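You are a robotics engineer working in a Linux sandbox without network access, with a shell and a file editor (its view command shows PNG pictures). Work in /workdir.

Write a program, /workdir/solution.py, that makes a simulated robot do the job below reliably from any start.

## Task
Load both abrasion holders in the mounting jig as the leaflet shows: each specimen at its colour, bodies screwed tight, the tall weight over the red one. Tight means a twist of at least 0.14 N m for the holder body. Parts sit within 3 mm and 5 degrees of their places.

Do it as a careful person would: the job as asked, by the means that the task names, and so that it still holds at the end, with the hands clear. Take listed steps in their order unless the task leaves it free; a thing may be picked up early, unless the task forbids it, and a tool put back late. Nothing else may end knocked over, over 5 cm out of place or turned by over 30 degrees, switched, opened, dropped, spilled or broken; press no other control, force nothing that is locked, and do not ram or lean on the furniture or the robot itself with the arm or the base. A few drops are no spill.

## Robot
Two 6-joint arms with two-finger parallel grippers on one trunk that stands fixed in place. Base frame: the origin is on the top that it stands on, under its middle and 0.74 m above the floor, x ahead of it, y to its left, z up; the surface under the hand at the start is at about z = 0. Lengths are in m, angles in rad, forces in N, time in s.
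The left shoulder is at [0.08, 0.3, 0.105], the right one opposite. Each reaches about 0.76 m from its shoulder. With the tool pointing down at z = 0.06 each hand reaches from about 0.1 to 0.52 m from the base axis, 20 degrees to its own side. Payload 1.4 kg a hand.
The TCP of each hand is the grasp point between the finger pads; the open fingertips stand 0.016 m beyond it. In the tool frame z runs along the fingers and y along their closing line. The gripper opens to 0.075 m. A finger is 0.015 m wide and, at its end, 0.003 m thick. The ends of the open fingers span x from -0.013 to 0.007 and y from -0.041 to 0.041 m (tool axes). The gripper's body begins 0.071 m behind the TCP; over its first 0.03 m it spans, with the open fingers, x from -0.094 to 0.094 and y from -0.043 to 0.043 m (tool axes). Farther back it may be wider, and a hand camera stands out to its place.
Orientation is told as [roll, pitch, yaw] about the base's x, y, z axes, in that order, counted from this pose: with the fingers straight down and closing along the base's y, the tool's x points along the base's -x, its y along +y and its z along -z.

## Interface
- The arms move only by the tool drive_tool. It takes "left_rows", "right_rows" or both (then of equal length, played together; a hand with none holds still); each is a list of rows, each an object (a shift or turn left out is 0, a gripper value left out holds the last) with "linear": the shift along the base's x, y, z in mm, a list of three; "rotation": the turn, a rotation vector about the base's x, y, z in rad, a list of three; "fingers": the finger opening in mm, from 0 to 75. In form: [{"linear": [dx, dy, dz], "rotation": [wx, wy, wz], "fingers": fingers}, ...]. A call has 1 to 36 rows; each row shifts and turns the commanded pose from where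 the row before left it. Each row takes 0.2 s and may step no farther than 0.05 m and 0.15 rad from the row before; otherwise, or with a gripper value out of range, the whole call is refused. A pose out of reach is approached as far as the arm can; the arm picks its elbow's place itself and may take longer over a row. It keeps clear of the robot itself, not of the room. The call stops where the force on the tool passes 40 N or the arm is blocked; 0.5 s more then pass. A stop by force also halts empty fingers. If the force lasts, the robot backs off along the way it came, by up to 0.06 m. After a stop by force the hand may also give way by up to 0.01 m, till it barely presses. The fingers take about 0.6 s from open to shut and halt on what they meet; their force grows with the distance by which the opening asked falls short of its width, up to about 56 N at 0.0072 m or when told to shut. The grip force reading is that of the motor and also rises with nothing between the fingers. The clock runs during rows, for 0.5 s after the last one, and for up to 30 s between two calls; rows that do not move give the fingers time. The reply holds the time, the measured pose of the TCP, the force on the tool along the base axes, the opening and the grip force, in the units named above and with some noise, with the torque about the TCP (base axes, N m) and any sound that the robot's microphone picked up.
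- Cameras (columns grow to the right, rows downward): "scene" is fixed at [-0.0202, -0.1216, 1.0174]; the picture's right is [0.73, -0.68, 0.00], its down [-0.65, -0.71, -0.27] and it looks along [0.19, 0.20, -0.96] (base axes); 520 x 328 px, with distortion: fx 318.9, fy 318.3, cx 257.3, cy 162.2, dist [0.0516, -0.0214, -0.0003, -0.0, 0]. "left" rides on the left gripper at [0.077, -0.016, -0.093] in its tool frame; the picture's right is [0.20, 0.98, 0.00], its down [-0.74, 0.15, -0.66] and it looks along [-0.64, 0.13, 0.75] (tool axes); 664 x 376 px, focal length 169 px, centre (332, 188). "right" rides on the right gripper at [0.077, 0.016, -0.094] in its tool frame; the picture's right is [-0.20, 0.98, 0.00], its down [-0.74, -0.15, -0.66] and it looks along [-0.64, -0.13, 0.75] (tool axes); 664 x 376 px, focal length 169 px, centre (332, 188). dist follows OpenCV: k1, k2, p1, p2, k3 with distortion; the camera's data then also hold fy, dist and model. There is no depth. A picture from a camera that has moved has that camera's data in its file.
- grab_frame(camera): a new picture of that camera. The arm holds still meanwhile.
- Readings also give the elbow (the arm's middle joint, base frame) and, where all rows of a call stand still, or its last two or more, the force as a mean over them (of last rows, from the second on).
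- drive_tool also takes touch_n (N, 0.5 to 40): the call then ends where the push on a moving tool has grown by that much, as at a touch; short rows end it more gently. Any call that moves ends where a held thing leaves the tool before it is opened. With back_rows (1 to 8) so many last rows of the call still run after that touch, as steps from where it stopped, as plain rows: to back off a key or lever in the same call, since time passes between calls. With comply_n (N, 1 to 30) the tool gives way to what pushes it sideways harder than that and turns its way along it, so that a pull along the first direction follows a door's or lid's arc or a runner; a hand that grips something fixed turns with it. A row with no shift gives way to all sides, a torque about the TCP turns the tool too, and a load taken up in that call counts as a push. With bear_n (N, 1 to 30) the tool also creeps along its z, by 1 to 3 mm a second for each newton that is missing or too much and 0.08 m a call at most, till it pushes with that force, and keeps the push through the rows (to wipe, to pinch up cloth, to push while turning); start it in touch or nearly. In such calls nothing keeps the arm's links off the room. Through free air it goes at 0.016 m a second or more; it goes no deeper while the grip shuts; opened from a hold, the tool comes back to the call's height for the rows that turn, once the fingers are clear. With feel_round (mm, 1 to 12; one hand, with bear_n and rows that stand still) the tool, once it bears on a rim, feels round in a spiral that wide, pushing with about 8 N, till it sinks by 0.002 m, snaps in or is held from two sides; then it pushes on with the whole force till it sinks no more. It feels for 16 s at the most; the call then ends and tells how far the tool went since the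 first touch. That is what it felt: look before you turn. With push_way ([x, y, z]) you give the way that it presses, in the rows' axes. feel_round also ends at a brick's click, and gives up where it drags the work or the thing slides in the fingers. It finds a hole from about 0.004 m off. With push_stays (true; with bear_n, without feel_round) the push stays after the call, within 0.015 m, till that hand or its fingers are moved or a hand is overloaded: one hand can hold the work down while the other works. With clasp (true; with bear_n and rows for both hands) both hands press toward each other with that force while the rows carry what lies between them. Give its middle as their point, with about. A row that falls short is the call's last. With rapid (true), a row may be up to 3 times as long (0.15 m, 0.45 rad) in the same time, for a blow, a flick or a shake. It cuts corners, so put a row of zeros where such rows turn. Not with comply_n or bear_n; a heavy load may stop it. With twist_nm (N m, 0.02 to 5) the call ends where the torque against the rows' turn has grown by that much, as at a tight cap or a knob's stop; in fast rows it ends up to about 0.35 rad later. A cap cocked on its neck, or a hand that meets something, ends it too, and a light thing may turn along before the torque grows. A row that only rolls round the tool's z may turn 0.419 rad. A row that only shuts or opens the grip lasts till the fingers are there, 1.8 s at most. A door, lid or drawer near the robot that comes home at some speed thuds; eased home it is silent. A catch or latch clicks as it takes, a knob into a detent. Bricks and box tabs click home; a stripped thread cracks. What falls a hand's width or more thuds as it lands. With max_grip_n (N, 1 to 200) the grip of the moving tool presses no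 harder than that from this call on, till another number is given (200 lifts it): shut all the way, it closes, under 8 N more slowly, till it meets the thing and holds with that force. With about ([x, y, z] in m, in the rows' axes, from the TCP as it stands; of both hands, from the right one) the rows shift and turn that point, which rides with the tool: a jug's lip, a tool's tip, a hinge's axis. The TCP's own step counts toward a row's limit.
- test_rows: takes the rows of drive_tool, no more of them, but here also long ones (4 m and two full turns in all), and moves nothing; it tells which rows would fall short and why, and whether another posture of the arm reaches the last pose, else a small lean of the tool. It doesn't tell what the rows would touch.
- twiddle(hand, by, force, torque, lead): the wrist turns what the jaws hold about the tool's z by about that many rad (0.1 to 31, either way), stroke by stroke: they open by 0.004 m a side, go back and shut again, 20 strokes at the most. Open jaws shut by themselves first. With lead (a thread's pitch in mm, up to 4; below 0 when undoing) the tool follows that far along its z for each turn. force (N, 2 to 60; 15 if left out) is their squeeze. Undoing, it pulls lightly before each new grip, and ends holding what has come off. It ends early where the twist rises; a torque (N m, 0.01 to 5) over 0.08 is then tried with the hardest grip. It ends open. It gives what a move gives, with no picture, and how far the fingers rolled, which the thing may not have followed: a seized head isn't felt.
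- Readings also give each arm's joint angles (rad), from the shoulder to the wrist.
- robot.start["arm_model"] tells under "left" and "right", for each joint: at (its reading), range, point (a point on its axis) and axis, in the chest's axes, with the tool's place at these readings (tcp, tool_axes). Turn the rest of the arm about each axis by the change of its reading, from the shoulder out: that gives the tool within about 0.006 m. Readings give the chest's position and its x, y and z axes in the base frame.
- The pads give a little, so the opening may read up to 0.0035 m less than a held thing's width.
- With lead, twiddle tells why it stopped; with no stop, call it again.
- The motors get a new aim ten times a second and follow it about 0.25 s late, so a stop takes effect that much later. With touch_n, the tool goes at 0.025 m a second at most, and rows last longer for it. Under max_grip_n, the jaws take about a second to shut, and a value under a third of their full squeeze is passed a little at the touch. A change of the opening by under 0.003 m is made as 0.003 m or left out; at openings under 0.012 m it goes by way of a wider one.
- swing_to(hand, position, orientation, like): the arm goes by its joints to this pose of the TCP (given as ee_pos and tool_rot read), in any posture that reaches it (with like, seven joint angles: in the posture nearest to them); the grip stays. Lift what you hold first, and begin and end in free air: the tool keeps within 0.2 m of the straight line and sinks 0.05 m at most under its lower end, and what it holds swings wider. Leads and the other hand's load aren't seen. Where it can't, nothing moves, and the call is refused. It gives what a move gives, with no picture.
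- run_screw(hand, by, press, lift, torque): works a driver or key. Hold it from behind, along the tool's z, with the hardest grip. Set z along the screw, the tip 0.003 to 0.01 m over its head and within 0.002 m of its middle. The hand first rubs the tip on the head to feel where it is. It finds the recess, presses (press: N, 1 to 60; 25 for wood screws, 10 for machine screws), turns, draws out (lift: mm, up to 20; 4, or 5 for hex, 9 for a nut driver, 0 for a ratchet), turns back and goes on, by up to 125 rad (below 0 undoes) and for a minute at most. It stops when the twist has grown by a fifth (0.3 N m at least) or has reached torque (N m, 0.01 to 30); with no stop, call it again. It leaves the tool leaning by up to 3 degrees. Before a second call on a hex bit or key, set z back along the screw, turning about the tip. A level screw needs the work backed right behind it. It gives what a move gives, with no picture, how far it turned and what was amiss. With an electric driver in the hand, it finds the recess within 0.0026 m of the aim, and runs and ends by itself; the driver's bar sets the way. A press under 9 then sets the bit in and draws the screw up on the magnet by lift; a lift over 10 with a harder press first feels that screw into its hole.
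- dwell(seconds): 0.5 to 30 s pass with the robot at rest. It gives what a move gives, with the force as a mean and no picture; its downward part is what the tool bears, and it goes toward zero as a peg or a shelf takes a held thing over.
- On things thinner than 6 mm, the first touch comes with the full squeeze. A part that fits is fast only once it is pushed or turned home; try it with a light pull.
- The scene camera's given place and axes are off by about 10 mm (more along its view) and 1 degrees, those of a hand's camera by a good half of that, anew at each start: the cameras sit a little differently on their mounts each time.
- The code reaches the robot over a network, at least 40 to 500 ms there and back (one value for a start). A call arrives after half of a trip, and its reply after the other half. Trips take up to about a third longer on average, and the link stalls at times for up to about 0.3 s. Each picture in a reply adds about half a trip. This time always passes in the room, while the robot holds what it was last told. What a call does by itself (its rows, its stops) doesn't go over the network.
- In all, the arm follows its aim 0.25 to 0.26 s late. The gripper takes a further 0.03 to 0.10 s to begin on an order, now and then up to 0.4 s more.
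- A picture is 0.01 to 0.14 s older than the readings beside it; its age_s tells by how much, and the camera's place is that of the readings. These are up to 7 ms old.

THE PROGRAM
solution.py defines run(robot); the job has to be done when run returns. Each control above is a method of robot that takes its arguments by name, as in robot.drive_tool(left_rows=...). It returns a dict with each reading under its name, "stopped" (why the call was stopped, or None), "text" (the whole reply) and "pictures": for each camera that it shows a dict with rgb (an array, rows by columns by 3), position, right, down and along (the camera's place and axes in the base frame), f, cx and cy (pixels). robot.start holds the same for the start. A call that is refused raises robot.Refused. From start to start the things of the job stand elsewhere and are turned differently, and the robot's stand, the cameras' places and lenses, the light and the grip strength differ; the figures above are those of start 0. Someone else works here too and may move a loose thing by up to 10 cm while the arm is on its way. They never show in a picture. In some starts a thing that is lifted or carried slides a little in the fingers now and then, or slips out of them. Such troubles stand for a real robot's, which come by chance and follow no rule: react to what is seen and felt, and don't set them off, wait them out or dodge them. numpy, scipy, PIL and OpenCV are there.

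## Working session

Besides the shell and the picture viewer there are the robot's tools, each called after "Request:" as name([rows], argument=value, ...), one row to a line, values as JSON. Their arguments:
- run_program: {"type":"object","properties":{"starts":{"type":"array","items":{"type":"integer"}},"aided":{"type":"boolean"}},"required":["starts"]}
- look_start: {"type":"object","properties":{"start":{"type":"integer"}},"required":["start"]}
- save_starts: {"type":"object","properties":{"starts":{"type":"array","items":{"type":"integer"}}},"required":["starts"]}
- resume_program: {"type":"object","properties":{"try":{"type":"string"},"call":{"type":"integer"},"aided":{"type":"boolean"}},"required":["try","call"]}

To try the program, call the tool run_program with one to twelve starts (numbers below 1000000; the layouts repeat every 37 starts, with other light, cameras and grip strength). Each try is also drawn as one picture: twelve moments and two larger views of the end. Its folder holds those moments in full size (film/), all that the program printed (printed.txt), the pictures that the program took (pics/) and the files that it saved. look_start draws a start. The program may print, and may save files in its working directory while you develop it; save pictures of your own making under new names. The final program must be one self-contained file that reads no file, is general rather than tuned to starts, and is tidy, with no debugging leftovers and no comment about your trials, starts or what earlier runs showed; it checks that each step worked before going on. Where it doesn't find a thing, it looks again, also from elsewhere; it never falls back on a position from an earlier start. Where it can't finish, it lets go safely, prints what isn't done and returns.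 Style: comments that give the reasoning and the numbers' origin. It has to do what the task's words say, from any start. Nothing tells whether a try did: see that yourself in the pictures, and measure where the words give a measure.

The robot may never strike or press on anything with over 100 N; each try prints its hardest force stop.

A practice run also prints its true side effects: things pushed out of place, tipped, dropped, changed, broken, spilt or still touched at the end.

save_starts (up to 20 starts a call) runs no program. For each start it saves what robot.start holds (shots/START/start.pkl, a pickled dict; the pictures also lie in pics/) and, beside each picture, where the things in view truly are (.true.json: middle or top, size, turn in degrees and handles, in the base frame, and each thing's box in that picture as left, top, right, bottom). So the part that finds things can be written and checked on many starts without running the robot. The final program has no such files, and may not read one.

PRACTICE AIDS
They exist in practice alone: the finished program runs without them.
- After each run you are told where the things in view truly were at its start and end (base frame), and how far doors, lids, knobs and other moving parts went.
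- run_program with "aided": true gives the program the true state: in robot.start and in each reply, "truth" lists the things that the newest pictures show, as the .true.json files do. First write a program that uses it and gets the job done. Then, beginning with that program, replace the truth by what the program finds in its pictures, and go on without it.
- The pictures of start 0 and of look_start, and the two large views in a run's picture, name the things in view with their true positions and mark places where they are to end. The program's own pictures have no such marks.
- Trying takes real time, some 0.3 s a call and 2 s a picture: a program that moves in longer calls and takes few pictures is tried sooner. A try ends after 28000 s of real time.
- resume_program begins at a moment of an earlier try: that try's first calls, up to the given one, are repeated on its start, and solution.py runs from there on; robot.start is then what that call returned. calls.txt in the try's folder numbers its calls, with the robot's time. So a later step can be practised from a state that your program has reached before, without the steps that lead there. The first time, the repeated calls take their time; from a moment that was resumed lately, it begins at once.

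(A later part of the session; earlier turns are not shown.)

```bash
cd /workdir && cat src/a_base.py src/b_shapes.py
```

```text
"""Load two abrasion holders in their mounting jig, as the leaflet shows."""
from collections import namedtuple

import cv2
import numpy as np
from scipy.spatial import ConvexHull
from scipy.spatial.transform import Rotation

MM = 0.001
UP = np.array([0.0, 0.0, 1.0])
FINGERS_DOWN = np.diag([-1.0, 1.0, -1.0])   # the tool's axes at roll = pitch = yaw = 0


# ---------------------------------------------------------------------------- geometry

def turn(w):
    """Rotation matrices of rotation vectors."""
    w = np.asarray(w, float)
    return Rotation.from_rotvec(w.reshape(-1, 3)).as_matrix().reshape(w.shape + (3,))


def turn_of(R):
    """Rotation vectors of rotation matrices."""
    return Rotation.from_matrix(R.reshape(-1, 3, 3)).as_rotvec().reshape(R.shape[:-1])


def about_z(angle):
    return turn(np.multiply.outer(angle, UP))


def yaw_of(R):
    return np.arctan2(R[1, 0] - R[0, 1], R[0, 0] + R[1, 1])


def wrap(angle, period=2 * np.pi):
    return (angle + period / 2) % period - period / 2


def unit(v):
    return v / (np.linalg.norm(v, axis=-1, keepdims=True) + 1e-12)


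def apply(R, v):
    return (R @ v[..., None])[..., 0]


def twists(point, R):
    """Shifts along and turns about the axes R at a point, as six twists at the origin."""
    J = np.zeros((6, 6))
    J[:3, :3] = J[3:, 3:] = R
    J[:3, 3:] = np.cross(point, R.T).T
    return J


# A pose, with the twist that a change of each entry of the belief gives it.
Frame = namedtuple("Frame", "p R J")


def attach(parent, p, R, entries, belief):
    """The frame at (p, R) in the parent, corrected by six entries of the belief."""
    error = belief.x[entries]
    place = parent.p + parent.R @ (p + error[:3])
    J = parent.J.copy()
    J[:, entries] += twists(place, parent.R)
    return Frame(place, parent.R @ turn(error[3:]) @ R, J)


class Belief:
    """One Kalman filter over the errors of both arms and the poses of all things."""

    SIZE = 240

    def __init__(self):
        self.x = np.zeros(self.SIZE)
        self.P = np.zeros((self.SIZE, self.SIZE))
        self.used = 0

    def add(self, sigma):
        entries = np.arange(self.used, self.used + len(sigma))
        self.used += len(sigma)
        self.reset(entries, sigma)
        return entries

    def reset(self, entries, sigma):
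        self.fade(entries, np.zeros(len(entries)), sigma)

    def fade(self, entries, keep, sigma):
        """Keep a share of what is known of these entries; the rest is noise of size sigma."""
        self.x[entries] *= keep
        self.P[entries] *= keep[:, None]
        self.P[:, entries] *= keep
        self.P[entries, entries] += (1 - keep ** 2) * np.square(sigma)

    def loosen(self, entries, sigma):
        self.P[entries, entries] += np.square(sigma)

    def copy(self):
        return self.x.copy(), self.P.copy()

    def restore(self, copy):
        self.x, self.P = copy[0].copy(), copy[1].copy()

    def measure(self, J, miss, sigma):
        gain = np.linalg.solve(J @ self.P @ J.T + np.eye(len(J)) * sigma ** 2, J @ self.P).T
        self.x += gain @ miss
        self.P -= gain @ J @ self.P

    def frame(self, posture=None):
        """The table: the root of all frames."""
        return Frame(np.zeros(3), np.eye(3), np.zeros((6, self.SIZE)))


# ---------------------------------------------------------------------------- the arms' model

class Chain:
    """Kinematics of one arm as its readings tell them, for many postures at once."""

    def __init__(self, model, chest):
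        moving = [i for i, (low, high) in enumerate(model["range"]) if high > low]
        self.moving = moving
        self.zero = np.array(model["at"])[moving]
        self.limits = np.array(model["range"])[moving]
        self.points = np.array(model["point"])[moving] + chest
        self.axes = unit(np.array(model["axis"])[moving])
        self.tcp = np.array(model["tcp"]) + chest
        self.tool = Rotation.from_matrix(np.array(model["tool_axes"]).T).as_matrix()
        self.cross = np.cross(np.eye(3), self.axes[:, None])
        self.foot = self.points[0] * [1, 1, 0]

    def forward(self, q):
        """TCP, tool axes, and a point and the axis of each joint."""
        angle = (q - self.zero)[..., None, None]
        steps = np.eye(3) + np.sin(angle) * self.cross + (1 - np.cos(angle)) * (self.cross @ self.cross)
        R, shift, points, axes = np.eye(3), np.zeros(q.shape[:-1] + (3,)), [], []
        for i in range(6):
            points.append(R @ self.points[i] + shift)
            R = R @ steps[..., i, :, :]
            axes.append(R @ self.axes[i])
            shift = points[-1] - R @ self.points[i]
        return R @ self.tcp + shift, R @ self.tool, np.stack(points, -2), np.stack(axes, -2)

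    def inverse(self, p, R, seed=None):
        """Joint angles for tool poses (Newton's method), and which of them could be solved."""
        p = np.broadcast_to(p, np.broadcast_shapes(p.shape, R.shape[:-1]))
        if seed is None:
            # Elbow up and wrist unflipped, as the arm starts; turned toward the pose.
            away = p - self.foot
            bearing = np.arctan2(away[..., 1], away[..., 0])
            roll = wrap(bearing - np.arctan2(-R[..., 0, 1], R[..., 1, 1]))
            side = self.axes[0, 2]
            seed = np.stack(np.broadcast_arrays(side * bearing, 0.3, 1.3, 1.2, np.pi / 2, side * roll), -1)
        q = np.array(np.broadcast_to(seed, p.shape[:-1] + (6,)))
        for _ in range(14):
            at, axes_at, points, axes = self.forward(q)
            miss = np.concatenate([p - at, turn_of(R @ np.swapaxes(axes_at, -1, -2))], -1)
            if np.abs(miss).max() < 1e-6:
                break
            Jt = np.concatenate([np.cross(axes, at[..., None, :] - points), axes], -1)
            normal = Jt @ np.swapaxes(Jt, -1, -2) + 1e-6 * np.eye(6)
            step = np.linalg.solve(normal, Jt @ miss[..., None])[..., 0]
            q += step / np.maximum(1, np.abs(step).max(-1, keepdims=True) / 0.4)
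        return q, np.abs(miss).max(-1) < 1e-4

    def room(self, q):
        """The angle left to the nearest joint limit."""
        return np.minimum(q - self.limits[:, 0], self.limits[:, 1] - q).min(-1)

    def torques(self, q, payload=0.0):
        """Gravity's torque on each joint (N m), from rough masses at elbow, wrist and gripper."""
        p, R, points, axes = self.forward(q)
        torque = np.zeros(q.shape)
        for mass, place, carried_by in ((1.4, points[..., 2, :], 2), (1.0, points[..., 3, :], 3),
                                        (0.9, p + R @ [-0.035, 0, -0.11], 6), (payload, p, 6)):
            torque[..., :carried_by] -= 9.81 * mass * np.cross(axes, place[..., None, :] - points)[..., :carried_by, 2]
        return torque


# What is read of an arm at one moment; side tells which way each joint last moved (-1 to 1).
Posture = namedtuple("Posture", "arm q side opening payload")


class ArmModel:
    """Where a hand and its camera truly are, given the readings and the belief."""

    # What the fixed errors leave unexplained, per joint; it changes as the joint moves.
    DRIFT = np.array([1.2, 1.0, 1.0, 1.5, 2.0, 2.5]) * 1e-3

    def __init__(self, name, start, belief):
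        self.name, self.belief = name, belief
        self.chain = Chain(start["arm_model"][name], np.array([0, 0, round(start["chest position"][2], 3)]))
        p, R = self.read_pose(start)
        picture = start["pictures"][name]
        self.mount = R.T @ (picture["position"] - p), R.T @ camera_axes(picture)
        self.posture = Posture(self, self.chain.zero, np.zeros(6), start[name + "_gripper_width"], 0.0)
        # Priors: the hands lie 2 to 6 degrees from their readings, shared out over the joints'
        # zeros, their sag (rad per N m), their play and the stand; the cameras are 5 mm and
        # half a degree off on their mounts.
        self.offset = belief.add([0.025] * 6)
        self.sag = belief.add([0, 0.004, 0.005, 0.01, 0.01, 0.01])
        self.play = belief.add([0.002] * 6)
        self.stand = belief.add([0.008, 0.004, 0.003] + [0.015] * 3)
        self.lens = belief.add([0.005] * 3 + [0.007] * 3)
        self.drift = belief.add(self.DRIFT)

    def read_pose(self, reply):
        rot = Rotation.from_euler("xyz", reply[self.name + "_tool_rot"])
        return np.array(reply[self.name + "_ee_pos"]), rot.as_matrix() @ FINGERS_DOWN

    def errors(self, posture):
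        """The entries of the belief that add to the joints' readings, each with its factor."""
        return ((self.offset, 1), (self.sag, self.chain.torques(posture.q, posture.payload)),
                (self.play, -posture.side), (self.drift, 1))

    def bend(self, posture):
        return sum(self.belief.x[entries] * factor for entries, factor in self.errors(posture))

    def footing(self):
        return attach(self.belief.frame(), self.chain.foot, np.eye(3), self.stand, self.belief)

    def truly(self, posture):
        """Like Chain.forward, but with all that is known of the arm's errors."""
        stand, foot = self.footing(), self.chain.foot
        p, R, points, axes = self.chain.forward(posture.q + self.bend(posture))
        return stand.p + (p - foot) @ stand.R.T, stand.R @ R, stand.p + (points - foot) @ stand.R.T, axes @ stand.R.T

    def reach(self, p, R, seed=None):
        """The readings at which the tool truly has these poses, and the room left to the limits."""
        stand = self.footing()
        bent, solved = self.chain.inverse((p - stand.p) @ stand.R + self.chain.foot, stand.R.T @ R, seed)
        q = bent
        for _ in range(2):
            q = bent - self.bend(self.posture._replace(q=q))
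        return q, np.where(solved, self.chain.room(q), -1)

    def frame(self, posture=None):
        """The tool's true frame, now or in an earlier posture."""
        if posture is None or posture.arm is not self:
            posture = self.posture
        p, R, points, axes = self.truly(posture)
        J = self.footing().J
        for entries, factor in self.errors(posture):
            J[:, entries] = np.vstack([np.cross(points, axes).T, axes.T]) * factor
        return Frame(p, R, J)

    def camera(self, posture=None):
        return attach(self.frame(posture), *self.mount, self.lens, self.belief)


def camera_axes(picture):
    axes = np.array([picture["right"], picture["down"], picture["along"]]).T
    return Rotation.from_matrix(axes).as_matrix()
from a_base import *  # dev


# ---------------------------------------------------------------------------- shapes

def ring_of(radius, z, n, centre=(0, 0), phase=0.0):
    a = phase + np.arange(n) * 2 * np.pi / n
    return np.c_[centre[0] + radius * np.cos(a), centre[1] + radius * np.sin(a), np.full(n, float(z))]


def hexagon(flats, z, centre=(0, 0)):
    """Corners of a hexagon that wide across its flats, one of them along y."""
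    return ring_of(flats / np.sqrt(3), z, 6, centre, np.pi / 6)


def rectangle(length, width, z, centre=(0, 0)):
    corners = np.array([[-1, -1], [1, -1], [1, 1], [-1, 1]]) * [length / 2, width / 2] + centre
    return np.c_[corners, np.full(4, float(z))]


def faces(*corners):
    """The planes (normal, offset) that bound the convex hull of corners given in mm."""
    return np.unique(ConvexHull(np.vstack(corners) * MM).equations.round(6), axis=0)


class Shape:
    """The edges that a thing shows and the convex pieces, some with a hole, that it fills (mm)."""

    def __init__(self):
        self.points, self.ways = np.zeros((0, 3)), np.zeros((0, 3))
        self.walls, self.pieces, self.corners = [], [], np.zeros((0, 3))

    def edge(self, points, ways):
        self.points = np.vstack([self.points, points * MM])
        self.ways = np.vstack([self.ways, np.broadcast_to(unit(ways), points.shape)])

    def line(self, a, b, n):
        a, b = np.array(a, float), np.array(b, float)
        self.edge(a + np.outer((np.arange(n) + 1) / (n + 1), b - a), b - a)

    def outline(self, corners, counts):
        for i, corner in enumerate(corners):
            self.line(corners[i - 1], corner, counts[i % len(counts)])

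    def circle(self, radius, z, n, centre=(0, 0)):
        self.edge(ring_of(radius, z, n, centre), ring_of(1, 0, n, phase=np.pi / 2))

    def piece(self, *corners, hole=None):
        self.pieces.append((faces(*corners), hole))
        self.corners = np.vstack([self.corners, np.vstack(corners) * MM])

    def lathe(self, outside, bore=(), centre=(0, 0), n=36):
        """A turned part from its outer and inner profile, each a list of (radius, height)."""
        for radius, z in (*outside, *bore):
            self.circle(radius, z, n if radius > 13 else n // 2, centre)
        hole = None
        if bore:
            radius, bottom = max(bore)[0], min(z for _, z in bore)
            hole = faces(ring_of(radius, bottom - 0.5, 20, centre), ring_of(radius, 200, 20, centre))
        for (r0, z0), (r1, z1) in zip(outside, outside[1:]):
            if z1 > z0:
                self.piece(ring_of(r0, z0, 20, centre), ring_of(r1, z1, 20, centre), hole=hole)
            if z1 > z0 + 5:
                self.walls.append(np.array([*centre, r0, z0, r1, z1]) * MM)
        return self

    def edges_from(self, eye):
        """Points on the edges and their directions, with the round walls' outlines seen from eye."""
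        points, ways = [self.points], [self.ways]
        for x, y, r0, z0, r1, z1 in self.walls:
            dx, dy = eye[0] - x, eye[1] - y
            cosine = (r0 + (r1 - r0) * (eye[2] - z0) / (z1 - z0)) / np.hypot(dx, dy)
            if abs(cosine) < 0.9:
                along = np.linspace(0.15, 0.85, 3 + int((z1 - z0 + 0.0013) / 0.004))
                for a in np.arctan2(dy, dx) + np.arccos(cosine) * np.array([-1, 1]):
                    low, high = (np.array([x + r * np.cos(a), y + r * np.sin(a), z]) for r, z in ((r0, z0), (r1, z1)))
                    points.append(low + np.outer(along, high - low))
                    ways.append(np.tile(unit(high - low), (len(along), 1)))
        return np.vstack(points), np.vstack(ways)

    def distance(self, points):
        """How far the points are from the shape, at least."""
        return np.min([(points @ planes[:, :3].T + planes[:, 3]).max(-1) for planes, _ in self.pieces], 0)

    def hides(self, points, eye, grow):
        """Which points the shape, grown by so much, hides from the eye."""
        low, high = self.corners.min(0), self.corners.max(0)
        rays, middle = unit(eye - points), (low + high) / 2 - points
        passing = middle - rays * (middle * rays).sum(1, keepdims=True).clip(0)
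        near = np.linalg.norm(passing, axis=1) < np.linalg.norm(high - low) / 2 + 0.002
        if not near.any():
            return near
        points = points[near]

        def span(planes, grow):
            depth = points @ planes[:, :3].T + planes[:, 3] - grow
            rate = (eye - points) @ planes[:, :3].T
            at = -depth / np.where(np.abs(rate) < 1e-9, 1e-9, rate)
            return np.where(rate <= -1e-9, at, 0).max(1).clip(0), np.where(rate > -1e-9, at, 1).min(1).clip(max=1)

        hidden = np.zeros(len(points), bool)
        for planes, hole in self.pieces:
            enter, leave = span(planes, grow)
            hit = enter < leave
            if hole is not None and hit.any():
                free_from, free_to = span(hole, -grow)
                hit &= (enter < free_from) | (leave > free_to)
            hidden |= hit
        near[near] = hidden
        return near


# All sizes are in mm, measured in close pictures of the hand cameras.  A thing's origin is the
# middle of its underside; x runs along the jig and the board, y away from the robot.
D = dict(
    jig_l=230, jig_w=115.8, jig_h=11, pocket_x=55, pocket_y=8, pocket_in=53.6, pocket_out=66, pocket_h=5.8,
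    label_x=-20, label_y=-44, label_l=25.8, label_w=13.8, label_h=1.1, screw_x=103.2, screw_y=46.1, screw_r=4.3, screw_h=3.3,
    board_l=180, board_w=120, board_h=8.5, sleeve_r=10.8, sleeve_h=33.4, sleeve_x=62, sleeve_y=30, sleeve_in=6.3,
    ring_af=50.1, ring_hex=5.9, ring_ro=22.4, ring_ri=19.6, ring_oz=15.2, ring_iz=14.7, ring_rl=19.6, ring_lip=14.3, ring_lip_h=1.6,
    disc_r=18.7, insert_r=18.5, insert_t=3.5, stem_r=7.35, stem_top=6.5, stem_z=15.3, insert_h=20,
    body_r=27.6, skirt_h=18.3, neck_r=11.95, neck_z=26.3, body_h=48, bore_r=5.3, bore_z=46.8,
    spindle_r=4.9, collar_r=8.5, collar_z0=39.8, collar_z1=54, tip_z=91.2, tip_r=3.3, spindle_h=95,
    weight_r=26.8, low_h=19.6, tall_h=30.7, weight_hole=6.2, weight_dz=1.4,
    f_x=6.5, f_tip=16, f_t0=2.6, f_z1=-10.9, f_t1=7.4, f_z2=-50, f_t2=23.7, f_x0=-5.9, f_x2=-49.8,
    leaf_l=420, leaf_w=193, leaf_h=265,
)


def make_shapes(D):
    g = type("G", (), D)
    S = {}
    jig = S["jig"] = Shape()
    jig.piece(rectangle(g.jig_l, g.jig_w, 0), rectangle(g.jig_l, g.jig_w, g.jig_h))
    for z in (0, g.jig_h):
        jig.outline(rectangle(g.jig_l, g.jig_w, z), (14, 28))
    top = g.jig_h + g.pocket_h
    for x in (-g.pocket_x, g.pocket_x):
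        at = (x, g.pocket_y)
        jig.piece(hexagon(g.pocket_out, g.jig_h, at), hexagon(g.pocket_out, top, at),
                  hole=faces(hexagon(g.pocket_in, 0, at), hexagon(g.pocket_in, 99, at)))
        for flats in (g.pocket_in, g.pocket_out):
            for z in (g.jig_h, top):
                jig.outline(hexagon(flats, z, at), (4,))
        jig.outline(rectangle(g.label_l, g.label_w, g.jig_h + g.label_h, (x + g.label_x, g.label_y)), (3, 6))
        for y in (-g.screw_y, g.screw_y):
            jig.circle(g.screw_r, g.jig_h + g.screw_h, 6, (np.sign(x) * g.screw_x, y))
    board = S["board"] = Shape()
    board.piece(rectangle(g.board_l, g.board_w, 0), rectangle(g.board_l, g.board_w, g.board_h))
    for z in (0, g.board_h):
        board.outline(rectangle(g.board_l, g.board_w, z), (16, 24))
    for y in (-g.sleeve_y, g.sleeve_y):
        board.lathe([(g.sleeve_r, g.board_h), (g.sleeve_r, g.sleeve_h)], [(g.sleeve_in, g.sleeve_h)], centre=(g.sleeve_x, y), n=16)
    ring = S["ring"] = Shape().lathe([(g.ring_ro, g.ring_hex), (g.ring_ro, g.ring_oz)], [(g.ring_ri, g.ring_iz), (g.ring_rl, g.ring_lip_h), (g.ring_lip, g.ring_lip_h)])
    ring.piece(hexagon(g.ring_af, 0), hexagon(g.ring_af, g.ring_hex), hole=ring.pieces[0][1])
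    for z in (0, g.ring_hex):
        ring.outline(hexagon(g.ring_af, z), (6,))
    S["specimen"] = Shape().lathe([(g.disc_r, 0), (g.disc_r, 2)])
    S["foam"] = Shape().lathe([(g.disc_r, 0), (g.disc_r, 3)])
    S["insert"] = Shape().lathe([(g.insert_r, 0), (g.insert_r, g.insert_t), (g.stem_r, g.insert_t), (g.stem_r, g.stem_z), (g.stem_top, g.insert_h)])
    S["body"] = Shape().lathe([(g.body_r, 0), (g.body_r, g.skirt_h), (g.neck_r, g.neck_z), (g.neck_r, g.body_h)], [(g.bore_r, g.bore_z)])
    S["spindle"] = Shape().lathe([(g.spindle_r, 0), (g.spindle_r, g.collar_z0), (g.collar_r, g.collar_z0), (g.collar_r, g.collar_z1), (g.spindle_r, g.collar_z1), (g.spindle_r, g.tip_z), (g.tip_r, g.spindle_h)])
    for k, h in (("low weight", g.low_h), ("tall weight", g.tall_h)):
        S[k] = Shape().lathe([(g.weight_r, 0), (g.weight_r, h)], [(g.weight_hole, h - g.weight_dz)])
    for side in (1, -1):
        finger = S["finger", side] = Shape()
        slope = (g.f_x2 - g.f_x0) / (-43 - g.f_tip)
        levels = [np.array([(g.f_x, 0, z), (g.f_x, side * t, z), (x, side * t, z), (x, 0, z)])
                  for z, t, x in ((g.f_tip, g.f_t0, g.f_x0), (g.f_z1, g.f_t1, g.f_x0 + slope * (g.f_z1 - g.f_tip)),
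                                  (g.f_z2, g.f_t2, g.f_x0 + slope * (g.f_z2 - g.f_tip)), (-71, 27, -45))]
        for low, high in zip(levels, levels[1:]):
            finger.piece(low, high)
        finger.line(levels[0][1], levels[1][1], 12)
        finger.line(levels[1][1], levels[2][1], 16)
        finger.line(levels[0][3], levels[1][3], 12)
        finger.line(levels[1][3], levels[2][3], 12)
        finger.line(levels[0][0], levels[0][3], 5)
        finger.line(levels[0][0], levels[0][1], 2)
    S["leaflet"] = Shape()
    S["leaflet"].piece(rectangle(g.leaf_l, g.leaf_w, 0), rectangle(g.leaf_l, 6, g.leaf_h))
    S["palm"] = Shape()
    S["palm"].piece(rectangle(80, 125, -62, (-25, 0)), rectangle(100, 125, -140, (-25, 0)))
    return S


SHAPES = make_shapes(D)
```

```bash
cd /workdir && cat src/c_vision.py src/d_scene.py
```

```text
from b_shapes import *  # dev


# ---------------------------------------------------------------------------- things and pictures

class Thing:
    """A shape at a pose in its parent's frame: on the table, on another thing or in a hand."""

    def __init__(self, kind, belief):
        self.kind, self.shape, self.belief = kind, SHAPES[kind], belief
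        self.entries = belief.add([0] * 6)
        self.parent = None      # not found yet

    def put(self, parent, p, R, sigma):
        self.parent, self.p, self.R = parent, np.array(p, float), R
        self.belief.reset(self.entries, sigma)

    def hand_over(self, parent, sigma):
        """Leave the thing where it is, but let it belong to another frame from now on."""
        own, new = self.frame(), parent.frame()
        self.put(parent, (own.p - new.p) @ new.R, new.R.T @ own.R, sigma)

    def frame(self, posture=None):
        return attach(self.parent.frame(posture), self.p, self.R, self.entries, self.belief)


class HandPart:
    """A finger (side 1 or -1) or the gripper's body (side 0)."""

    def __init__(self, arm, side):
        self.parent, self.side = arm, side
        self.kind = ("finger", side) if side else "palm"
        self.shape = SHAPES[self.kind]

    def frame(self, posture):
        tool = self.parent.frame(posture)
        return tool._replace(p=tool.p + tool.R[:, 1] * self.side * posture.opening / 2)


def sample(image, pixels, how=cv2.INTER_LINEAR, border=cv2.BORDER_CONSTANT):
    pixels = pixels.astype(np.float32).clip(-999, 9999)
    return cv2.remap(image, pixels[..., 0], pixels[..., 1], how, borderMode=border)


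Fit = namedtuple("Fit", "quality points shift gain step spread")
NO_FIT = Fit(0.0, 0, 0.0, None, None, None)


class View:
    """A hand camera's picture, and the fitting of known shapes to its edges."""

    def __init__(self, picture, posture):
        self.posture, self.arm, self.belief = posture, posture.arm, posture.arm.belief
        self.focal = picture["f"]
        self.centre = np.array([picture["cx"], picture["cy"]]) - 0.5    # pixel middles are whole numbers
        self.image = cv2.GaussianBlur(picture["rgb"].astype(np.float32), (0, 0), 0.6)
        self.size = np.array(self.image.shape[1::-1])
        self.hand = [HandPart(self.arm, side) for side in (1, -1, 0)]
        self.layers = {}

    def camera(self):
        return self.arm.camera(self.posture)

    def project(self, local):
        return local[..., :2] / np.maximum(local[..., 2:], 0.005) * self.focal + self.centre

    def pixels(self, points):
        camera = self.camera()
        return self.project((points - camera.p) @ camera.R)

    def on_level(self, pixel, z):
        """Where a pixel's ray meets the height z, and the area (m2) that the pixel covers there."""
        camera = self.camera()
        ray = camera.R @ np.append((pixel - self.centre) / self.focal, 1)
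        depth = (camera.p[2] - z) / max(-ray[2], 1e-3)
        return camera.p + depth * ray, (depth / self.focal) ** 2 / max(-ray[2], 1e-3)

    def pin(self, thing, point, pixel):
        """Tell the belief that this point of the thing shows at that pixel."""
        camera, frame = self.camera(), thing.frame(self.posture)
        at = frame.p + frame.R @ point
        local = (at - camera.p) @ camera.R
        pull = np.c_[np.eye(2), -local[:2] / local[2]] @ camera.R.T * self.focal / local[2]
        self.belief.measure(np.c_[pull, np.cross(at, pull)] @ (frame.J - camera.J), pixel - self.project(local), 1.5)

    def tints(self):
        """Logarithms of red over green, blue over green and brightness, less those of the table.

        Taking the green table as the reference removes the camera's colour cast and exposure.
        """
        if "tints" not in self.layers:
            r, g, b = np.log(self.image + 12).transpose(2, 0, 1)
            tints = np.dstack([r - g, b - g, (r + g + b) / 3])
            near = tints[:self.size[1] // 2:3, ::3].reshape(-1, 3)      # the half that looks down
            green = (near[:, :2] < -0.06).all(1)
            table = np.median(near[green], 0) if green.sum() > 300 else np.array([-0.2, -0.2, 5.0])
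            self.layers["tints"] = (tints - table).astype(np.float32)
        return self.layers["tints"]

    def mask(self, colour):
        """Which pixels have that colour; the limits lie about halfway between the colours."""
        if colour not in self.layers:
            red, blue, light = self.tints().transpose(2, 0, 1)
            if colour == "table":
                mask = (red + blue < 0.2) & (np.abs(red - blue) < 0.13) & (light > -1.1)
            elif colour == "odd":
                # Chrome mirrors the table's colour, but it isn't as even as the table.
                rough = cv2.morphologyEx(light, cv2.MORPH_GRADIENT, np.ones((3, 3))) > 0.2
                mask = rough | (self.mask("table") == 0)
            elif colour == "red":
                mask = (red > 0.5) & (red - blue > 0.25) & (blue > -0.02)
            elif colour == "blue":
                mask = (blue > 0.3) & (blue - red > 0.23)
            elif colour == "yellow":
                mask = (red > 0.18) & (red - blue > 0.25) & (blue < 0.05)
            else:
                mask = light < -0.55
            self.layers[colour] = mask.astype(np.float32)
        return self.layers[colour]

    def free(self):
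        """Which pixels the hand leaves free."""
        if "free" not in self.layers:
            camera = self.camera()
            pixels = np.stack(np.meshgrid(*(np.arange(2, n, 4) for n in self.size)), -1)
            rays = np.dstack([(pixels - self.centre) / self.focal, np.ones(pixels.shape[:2])])
            free = self.visible(camera.p + 0.5 * rays.reshape(-1, 3) @ camera.R.T, ()).reshape(pixels.shape[:2])
            self.layers["free"] = cv2.resize(free.astype(np.float32), tuple(self.size), interpolation=cv2.INTER_NEAREST)
        return self.layers["free"]

    def spots(self, colour):
        """Middle pixel, place and area of each patch of a colour, taken as lying 15 mm high."""
        mask = self.mask(colour)
        _, _, stats, middles = cv2.connectedComponentsWithStats(mask.astype(np.uint8))
        found = []
        for count, pixel in zip(stats[1:, cv2.CC_STAT_AREA], middles[1:]):
            place, area = self.on_level(pixel, 0.015)
            if count >= 6 and np.linalg.norm(place - self.camera().p) < 0.6:
                found.append((pixel, place, area * count))
        return found

    def ways(self, blur):
        """Thin edges as (cos, sin) of twice their normal's angle: clutter cancels when blurred."""
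        if 0 not in self.layers:
            gx, gy = (cv2.Scharr(self.image, -1, dx, 1 - dx) / 32 for dx in (1, 0))
            xx, yy, xy = (cv2.GaussianBlur((a * b).mean(2), (0, 0), 0.5) for a, b in ((gx, gx), (gy, gy), (gx, gy)))
            power = xx + yy + 1e-3
            crest = power / cv2.dilate(power, np.ones((3, 3)))
            # Chrome against the table and black on black give weak edges, so all edges that
            # stand out from the grain count alike.
            grain = max(4 * np.median(power), 4.0)
            self.layers[0] = np.dstack([xx - yy, 2 * xy]) * (crest / (power + grain))[..., None]
        if blur not in self.layers:
            self.layers[blur] = cv2.GaussianBlur(self.layers[0], (0, 0), blur)
        return self.layers[blur]

    def visible(self, points, others, own=None, camera=None):
        """Which points (table frame) lie in the picture, hidden by neither the hand nor the things."""
        camera = camera or self.camera()
        local = (points - camera.p) @ camera.R
        pixels = self.project(local)
        seen = (local[:, 2] > 0.02) & (pixels > 3).all(1) & (pixels < self.size - 4).all(1)
        for other in (*self.hand, *others):
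            if other is not own and seen.any():
                frame = other.frame(self.posture)
                seen[seen] = ~other.shape.hides((points[seen] - frame.p) @ frame.R, (camera.p - frame.p) @ frame.R,
                                                0.001 if other in self.hand else 0.0005)
        return seen

    def edges(self, thing, frame, camera, others):
        """The thing's visible edge points and their directions, in the camera's axes."""
        eye = (camera.p - frame.p) @ frame.R
        points, ways = thing.shape.edges_from(eye)
        keep = ~thing.shape.hides(points, eye, -0.0002)
        points, ways = points[keep] @ frame.R.T + frame.p, ways[keep] @ frame.R.T
        keep = self.visible(points, others, thing, camera)
        return (points[keep] - camera.p) @ camera.R, ways[keep] @ camera.R

    def normals(self, points, ways):
        return unit(np.cross(points, ways)[..., :2])

    def agreement(self, points, normals, blur):
        """How well the picture's edges follow the model's, point by point (1 at the most)."""
        doubled = np.stack([normals[..., 0] ** 2 - normals[..., 1] ** 2, 2 * normals[..., 0] * normals[..., 1]], -1)
        return (sample(self.ways(blur), self.project(points)) * doubled).sum(-1)

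    def offsets(self, pixels, normals, reach):
        """The distance (px) along each normal to the best edge within reach, and its weight."""
        steps = np.arange(-reach - 1, reach + 1.1, 0.25)
        line = pixels[:, None] + steps[:, None] * normals[:, None]
        beside = normals[:, None, ::-1] * [0.8, -0.8]
        profile = sum(sample(self.image, line + k * beside, cv2.INTER_CUBIC, cv2.BORDER_REPLICATE) for k in (-1, 0, 1)) / 3
        slope, steps = np.linalg.norm(profile[:, 6:] - profile[:, :-6], axis=2), steps[4:-4]
        before, at, after = slope[:, :-2], slope[:, 1:-1], slope[:, 2:]
        worth = np.sqrt(at) * ((at >= before) & (at > after)) * np.exp(-0.5 * (steps / reach) ** 2)
        best = np.arange(len(pixels)), worth.argmax(1)
        bend = np.minimum(before[best] - 2 * at[best] + after[best], -1e-6)
        weight = (worth[best] > 0) * at[best] ** 2 / (at[best] ** 2 + 20 ** 2)
        return steps[best[1]] + (0.125 * (before[best] - after[best]) / bend).clip(-0.25, 0.25), weight

    def fit(self, thing, others=()):
        """Search the poses that the belief allows for the one at which the thing's edges match.

        The pose relative to the camera is written as six standard deviations (step), so that the
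        same search serves a thing on the table, a thing in the fingers and an uncalibrated camera.
        """
        camera, frame = self.camera(), thing.frame(self.posture)
        points, ways = self.edges(thing, frame, camera, others)
        if len(points) < 15:
            return NO_FIT
        pivot = points.mean(0)
        pivot_at = camera.p + camera.R @ pivot
        J = np.linalg.solve(twists(pivot_at, camera.R), frame.J - camera.J)
        # The added floor stands for the errors of the shapes, which no number of pictures removes.
        root = np.linalg.cholesky(J @ self.belief.P @ J.T + np.diag([1e-4] * 3 + [7e-4] * 3) ** 2)

        def moved(points, ways, step):
            motion = step @ root.T
            Rt = np.swapaxes(turn(motion[..., 3:]), -1, -2)
            return (points - pivot) @ Rt + pivot + motion[..., None, :3], ways @ Rt

        def slopes(points, normals):
            pull = np.c_[normals, -(normals * points[:, :2]).sum(1) / points[:, 2]] * self.focal / points[:, 2:]
            return np.c_[pull, np.cross(points - pivot, pull)] @ root

        def refine(points, ways, step):
            for reach in (2.5, 2, 1.5, 1.25, 1.25):
                at, along = moved(points, ways, step)
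                normals = self.normals(at, along)
                miss, weight = self.offsets(self.project(at), normals, reach)
                # Neighbouring points err alike: all of them count as 60 points of 0.35 px at most.
                weight *= min(1, 60 / len(at)) / 0.35 ** 2
                A, change = slopes(at, normals), np.zeros(6)
                for _ in range(3):
                    robust = weight / (1 + ((miss - A @ change) / (0.35 * reach)) ** 2)
                    information = np.eye(6) + A.T @ (A * robust[:, None])
                    change = np.linalg.solve(information, A.T @ (robust * miss) - step)
                step = step + change
            at, along = moved(points, ways, step)
            quality = self.agreement(at[None], self.normals(at, along), 0.4).mean()
            return quality - 0.002 * step @ step, quality, step, information

        # Coarse to fine: keep the best poses and scatter new ones round them, ever closer.
        A = slopes(points, self.normals(points, ways))
        sizes, directions = np.linalg.eigh(A.T @ A / len(A))
        sizes = np.sqrt(sizes.clip(1e-9))       # px per standard deviation
        few = np.linspace(0, len(points) - 1, min(len(points), 140)).astype(int)
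        random, beam = np.random.default_rng(0), np.zeros((1, 6))
        scatter = 1.4 * np.ones(6)
        count = int(np.clip(60 * np.prod(1 + sizes / 1.5), 200, 4000))
        for blur in (8, 5, 3, 2, 1.3, 0.8):
            if blur <= max(0.5 * sizes.max(), 0.8):
                steps = beam[np.arange(count) % len(beam)]
                steps[len(beam):] += (random.standard_normal((count - len(beam), 6)) * scatter) @ directions.T
                at, along = moved(points[few], ways[few], steps)
                score = self.agreement(at, self.normals(at, along), blur).mean(1) * max(blur, 1) - 0.002 * (steps ** 2).sum(1)
                beam = steps[np.argsort(-score)[:count // 25]]
                scatter = np.minimum(0.7 * blur / sizes, 0.5)
        starts = [beam[0]]
        for step in beam:
            if len(starts) < 3 and all(np.sqrt(np.mean((A @ (step - s)) ** 2)) > 1.2 for s in starts):
                starts.append(step)
        step = max((refine(points, ways, s) for s in starts), key=lambda result: result[0])[2]

        if np.abs(A @ step).max() > 3:      # far from the guess, other edges are in sight
            motion = root @ step
            back = turn(-motion[3:])
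            shifted = camera._replace(p=pivot_at - camera.R @ back @ (pivot + motion[:3]), R=camera.R @ back)
            points, ways = self.edges(thing, frame, shifted, others)
            if len(points) < 15:
                return NO_FIT
            points, ways = (points - pivot - motion[:3]) @ back.T + pivot, ways @ back.T
        _, quality, step, information = refine(points, ways, step)
        gain = np.linalg.solve(root, J @ self.belief.P).T
        return Fit(quality, len(points), np.linalg.norm(step), gain, step, np.linalg.inv(information))

    def accept(self, fit):
        self.belief.x += fit.gain @ fit.step
        self.belief.P -= fit.gain @ (np.eye(6) - fit.spread) @ fit.gain.T
from c_vision import *  # dev


# ---------------------------------------------------------------------------- the scene

VERBOSE = False  # dev
LOOSE = ("ring", "ring", "insert", "insert", "body", "body", "low weight", "tall weight")
# Where the two coloured patches lie on the jig (labels) and the board (specimens), and their area.
PATCHES = {"jig": (np.array([[-75, -44, 12], [35, -44, 12]]) * MM, 355e-6),
           "board": (np.array([[-60, -30, 22], [0, -30, 22]]) * MM, 1130e-6)}
# The share of a shape's edges that usually matches in a right fit; wrong fits reach half of it.
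USUAL = {"jig": 0.6, "board": 0.52, "specimen": 0.6, "foam": 0.6, "ring": 0.4, "insert": 0.48,
         "body": 0.5, "spindle": 0.27, "low weight": 0.62, "tall weight": 0.62}


def lying(spread, yaw=0.0):
    """The uncertainty of a thing that lies flat on its parent."""
    return [spread, spread, 0, 0, 0, yaw]


class Scene:
    """All things of the job, and the ways to find them in pictures."""

    def __init__(self, belief, arms):
        self.belief, self.arms = belief, arms
        self.jig, self.board, self.leaflet = (Thing(kind, belief) for kind in ("jig", "board", "leaflet"))
        self.specimens, self.foams, self.spindles = (
            [Thing(kind, belief) for _ in range(2)] for kind in ("specimen", "foam", "spindle"))
        self.loose = [Thing(kind, belief) for kind in LOOSE]
        self.probe = Thing("ring", belief)
        self.colours = {}       # for the jig and the board: which colour lies first along x

    def things(self):
        every = (self.jig, self.board, self.leaflet, *self.specimens, *self.foams, *self.spindles, *self.loose)
        return [thing for thing in every if thing.parent]

    def locate(self, view, thing):
        """Fit a thing to a picture, and believe the fit if it is good and not far-fetched."""
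        fit = view.fit(thing, self.things())
        enough = 90 if thing in (self.jig, self.board) else 25
        good = fit.quality > 0.62 * USUAL[thing.kind] and fit.points >= enough and fit.shift < 6
        if good:
            view.accept(fit)
        if fit.points and VERBOSE: print("      fit", thing.kind, "%.2f %d %.1f" % fit[:3], good)  # dev
        return good

    def recall(self, view):
        """Place an earlier picture's camera anew, by the jig and the board where it shows them."""
        self.belief.reset(view.arm.drift, view.arm.DRIFT)
        return [self.locate(view, thing) for thing in (self.jig, self.board) if thing.parent]

    def find_plate(self, plate, views):
        """Find the jig or the board by its blue and red patch; return the picture that shows it."""
        marks, area = PATCHES[plate.kind]
        pairs = []
        for view in views:
            blues, reds = ([s for s in view.spots(c) if 0.15 < s[2] / area < 2.5] for c in ("blue", "red"))
            pairs += [(view, blue, red) for blue in blues for red in reds
                      if 0.65 < np.linalg.norm(blue[1] - red[1]) / np.linalg.norm(marks[1] - marks[0]) < 1.4]
        pairs.sort(key=lambda pair: np.linalg.norm(pair[1][1] + pair[2][1] - 2 * pair[0].camera().p))
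        known, before = plate.parent, self.belief.copy()
        for view, blue, red in pairs[:12]:
            for colours, spots in ((("blue", "red"), (blue, red)), (("red", "blue"), (red, blue))):
                self.belief.reset(view.arm.drift, view.arm.DRIFT)
                if not known:
                    way = spots[1][1] - spots[0][1]
                    R = about_z(np.arctan2(way[1], way[0]))
                    plate.put(self.belief, (spots[0][1] - R @ marks[0]) * [1, 1, 0], R, lying(0.1, 0.3))
                for mark, spot in zip(marks, spots):
                    view.pin(plate, mark, spot[0])
                self.belief.loosen(plate.entries, lying(0 if known else 0.002, 0 if known else 0.02))
                if self.locate(view, plate):
                    self.colours[plate] = colours
                    return view
                self.belief.restore(before)
        plate.parent = known
        return None

    def stock_board(self):
        """The discs lie on 20 mm high pedestals in a 60 mm grid; the spindles stand in sleeves."""
        for i in range(2):
            self.specimens[i].put(self.board, [0.06 * i - 0.06, -0.03, 0.02], np.eye(3), lying(0.001))
            self.foams[i].put(self.board, [0.06 * i - 0.06, 0.03, 0.02], np.eye(3), lying(0.001))
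            self.spindles[i].put(self.board, [0.062, 0.06 * i - 0.03, 0.01], np.eye(3), [4e-4, 4e-4, 0, 0.01, 0.01, 0])

    def find_leaflet(self, views):
        """Find the leaflet's stand behind the jig: its face hides the table, and green lies round it."""
        along = np.linspace(-0.2, 0.2, 9)
        face = [(x, -0.0965 + z * 0.364, z) for x in along for z in (0.008, 0.03)]
        face += [(x, -0.0965 + z * 0.364, z) for x in (-0.2, 0.2) for z in (0.06, 0.1, 0.15)]
        around = [(x, y, 0) for x in along for y in (-0.105, -0.125)]
        around += [(x, y, 0) for x in (-0.22, -0.24, 0.22, 0.24) for y in (-0.095, -0.085)]
        points = np.array(face + around)
        sign = np.r_[-np.ones(len(face)), np.ones(len(around))]
        jig = self.jig.frame()
        best = np.array([0, 0.3, 0])
        for span, count in (((0.3, 0.16, 0.36), (25, 17, 9)), ((0.025, 0.02, 0.09), (9, 9, 9))):
            poses = best + np.stack(np.meshgrid(*(np.linspace(-s, s, n) for s, n in zip(span, count))), -1).reshape(-1, 3)
            at = (points @ np.swapaxes(about_z(poses[:, 2]), 1, 2) + poses[:, None] * [1, 1, 0]) @ jig.R.T + jig.p
            total, seen = 0, 0
            for view in views:
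                pixels = view.pixels(at)
                total = total + sample((2 * view.mask("table") - 1) * view.free(), pixels)
                seen = seen + sample(view.free(), pixels)
            score = (total / (seen + 1) * sign).mean(1)
            best = poses[score.argmax()]
        self.leaflet.put(self.belief, jig.p + jig.R @ (best * [1, 1, 0]), jig.R @ about_z(best[2]), [0] * 6)
        return score.max()

    def odd_places(self, views):
        """Places of about a part's size that differ from the table in all pictures that show them."""
        cell = 0.004
        grid = np.stack(np.meshgrid(np.arange(-0.08, 0.76, cell), np.arange(-0.76, 0.76, cell), 0.008, indexing="ij"), -1)[:, :, 0]
        total, weight, plain = (np.zeros(grid.shape[:2], np.float32) for _ in range(3))
        for view in views:
            camera = view.camera()
            distance = np.linalg.norm(grid - camera.p, axis=2)
            seen = distance < 0.62
            seen[seen] = view.visible(grid[seen], self.things())
            sharpness = seen * camera.p[2] / distance ** 3
            total += sharpness * sample(view.mask("odd"), view.pixels(grid))
            weight += sharpness
        # The mast's foot, the arms' base plates and the leaflet's rim are no parts.
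        weight *= (np.hypot(grid[..., 0], grid[..., 1]) > 0.075) & (grid[..., 0] > 0)
        for arm in self.arms:
            weight *= (np.abs(grid - arm.footing().p)[..., :2] > [0.045, 0.11]).any(2)
        room = np.ones(grid.shape[:2])
        for thing in (self.leaflet, self.jig, self.board):
            if thing.parent:
                frame = thing.frame()
                room = np.minimum(room, thing.shape.distance((grid * [1, 1, 0.5] - frame.p) @ frame.R) - 0.006 * (thing is self.leaflet))
        weight *= room > 0.006
        known = (weight > 0).astype(np.float32)
        odd = total / (weight + 1e-6) * known

        def share(inner, outer):
            radius = np.hypot(*np.mgrid[-16:17, -16:17]) * cell
            kernel = ((radius >= inner) & (radius < outer)).astype(np.float32)
            count = cv2.filter2D(known, -1, kernel, borderType=cv2.BORDER_CONSTANT)
            return cv2.filter2D(odd, -1, kernel, borderType=cv2.BORDER_CONSTANT) / (count + 0.15 * kernel.sum())

        inside, outside = share(0, 0.024), share(0.034, 0.06)
        score = cv2.GaussianBlur(inside - 0.6 * outside, (0, 0), 1)
        peaks = (score == cv2.dilate(score, np.ones((9, 9)))) & (score > 0.2) & (outside < 0.5) & (room > 0.012)
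        return (grid[peaks] * [1, 1, 0])[np.argsort(-score[peaks])][:24]

    def rate(self, kind, place, views):
        """How well a part of that kind near that place explains the pictures (1 is usual), and its frame."""
        probe, before = self.probe, self.belief.copy()
        probe.kind, probe.shape = kind, SHAPES[kind]
        probe.put(self.belief, place, np.eye(3), lying(0.009, 0.4 if kind == "ring" else 0))
        qualities = []
        for view in views:
            if view.posture is not view.arm.posture:
                self.belief.reset(view.arm.drift, view.arm.DRIFT)
            fit = view.fit(probe, self.things())
            qualities.append(fit.quality / USUAL[kind] * min(1, fit.points / 45))
            if qualities[-1] > 0.5:
                view.accept(fit)
        frame = probe.frame()
        self.belief.restore(before)
        return np.mean(qualities), frame

    def find_parts(self, views):
        """Look for the loose parts that are still missing; each place goes to the kind that fits best."""
        finds = []
        for place in self.odd_places(views):
            showing = [v for v in views if v.visible(ring_of(0.025, 0.02, 8) + place, self.things()).sum() >= 6]
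            showing.sort(key=lambda view: np.linalg.norm(view.camera().p - place))
            if showing:
                rated = {kind: self.rate(kind, place, showing[:3]) for kind in dict.fromkeys(LOOSE)}
                kind = max(rated, key=lambda k: rated[k][0])
                finds.append((rated[kind][0], kind, rated[kind][1]))
        for rating, kind, frame in sorted(finds, key=lambda find: -find[0]):
            missing = [part for part in self.loose if part.kind == kind and not part.parent]
            apart = all(np.linalg.norm(part.frame().p - frame.p) > 0.035 for part in self.loose if part.parent)
            print("   find", kind, round(rating, 2), frame.p.round(3), bool(missing and apart))  # dev
            if rating > 0.65 and missing and apart:
                missing[0].put(self.belief, frame.p, frame.R, lying(0.004, 0.25 if kind == "ring" else 0))
```

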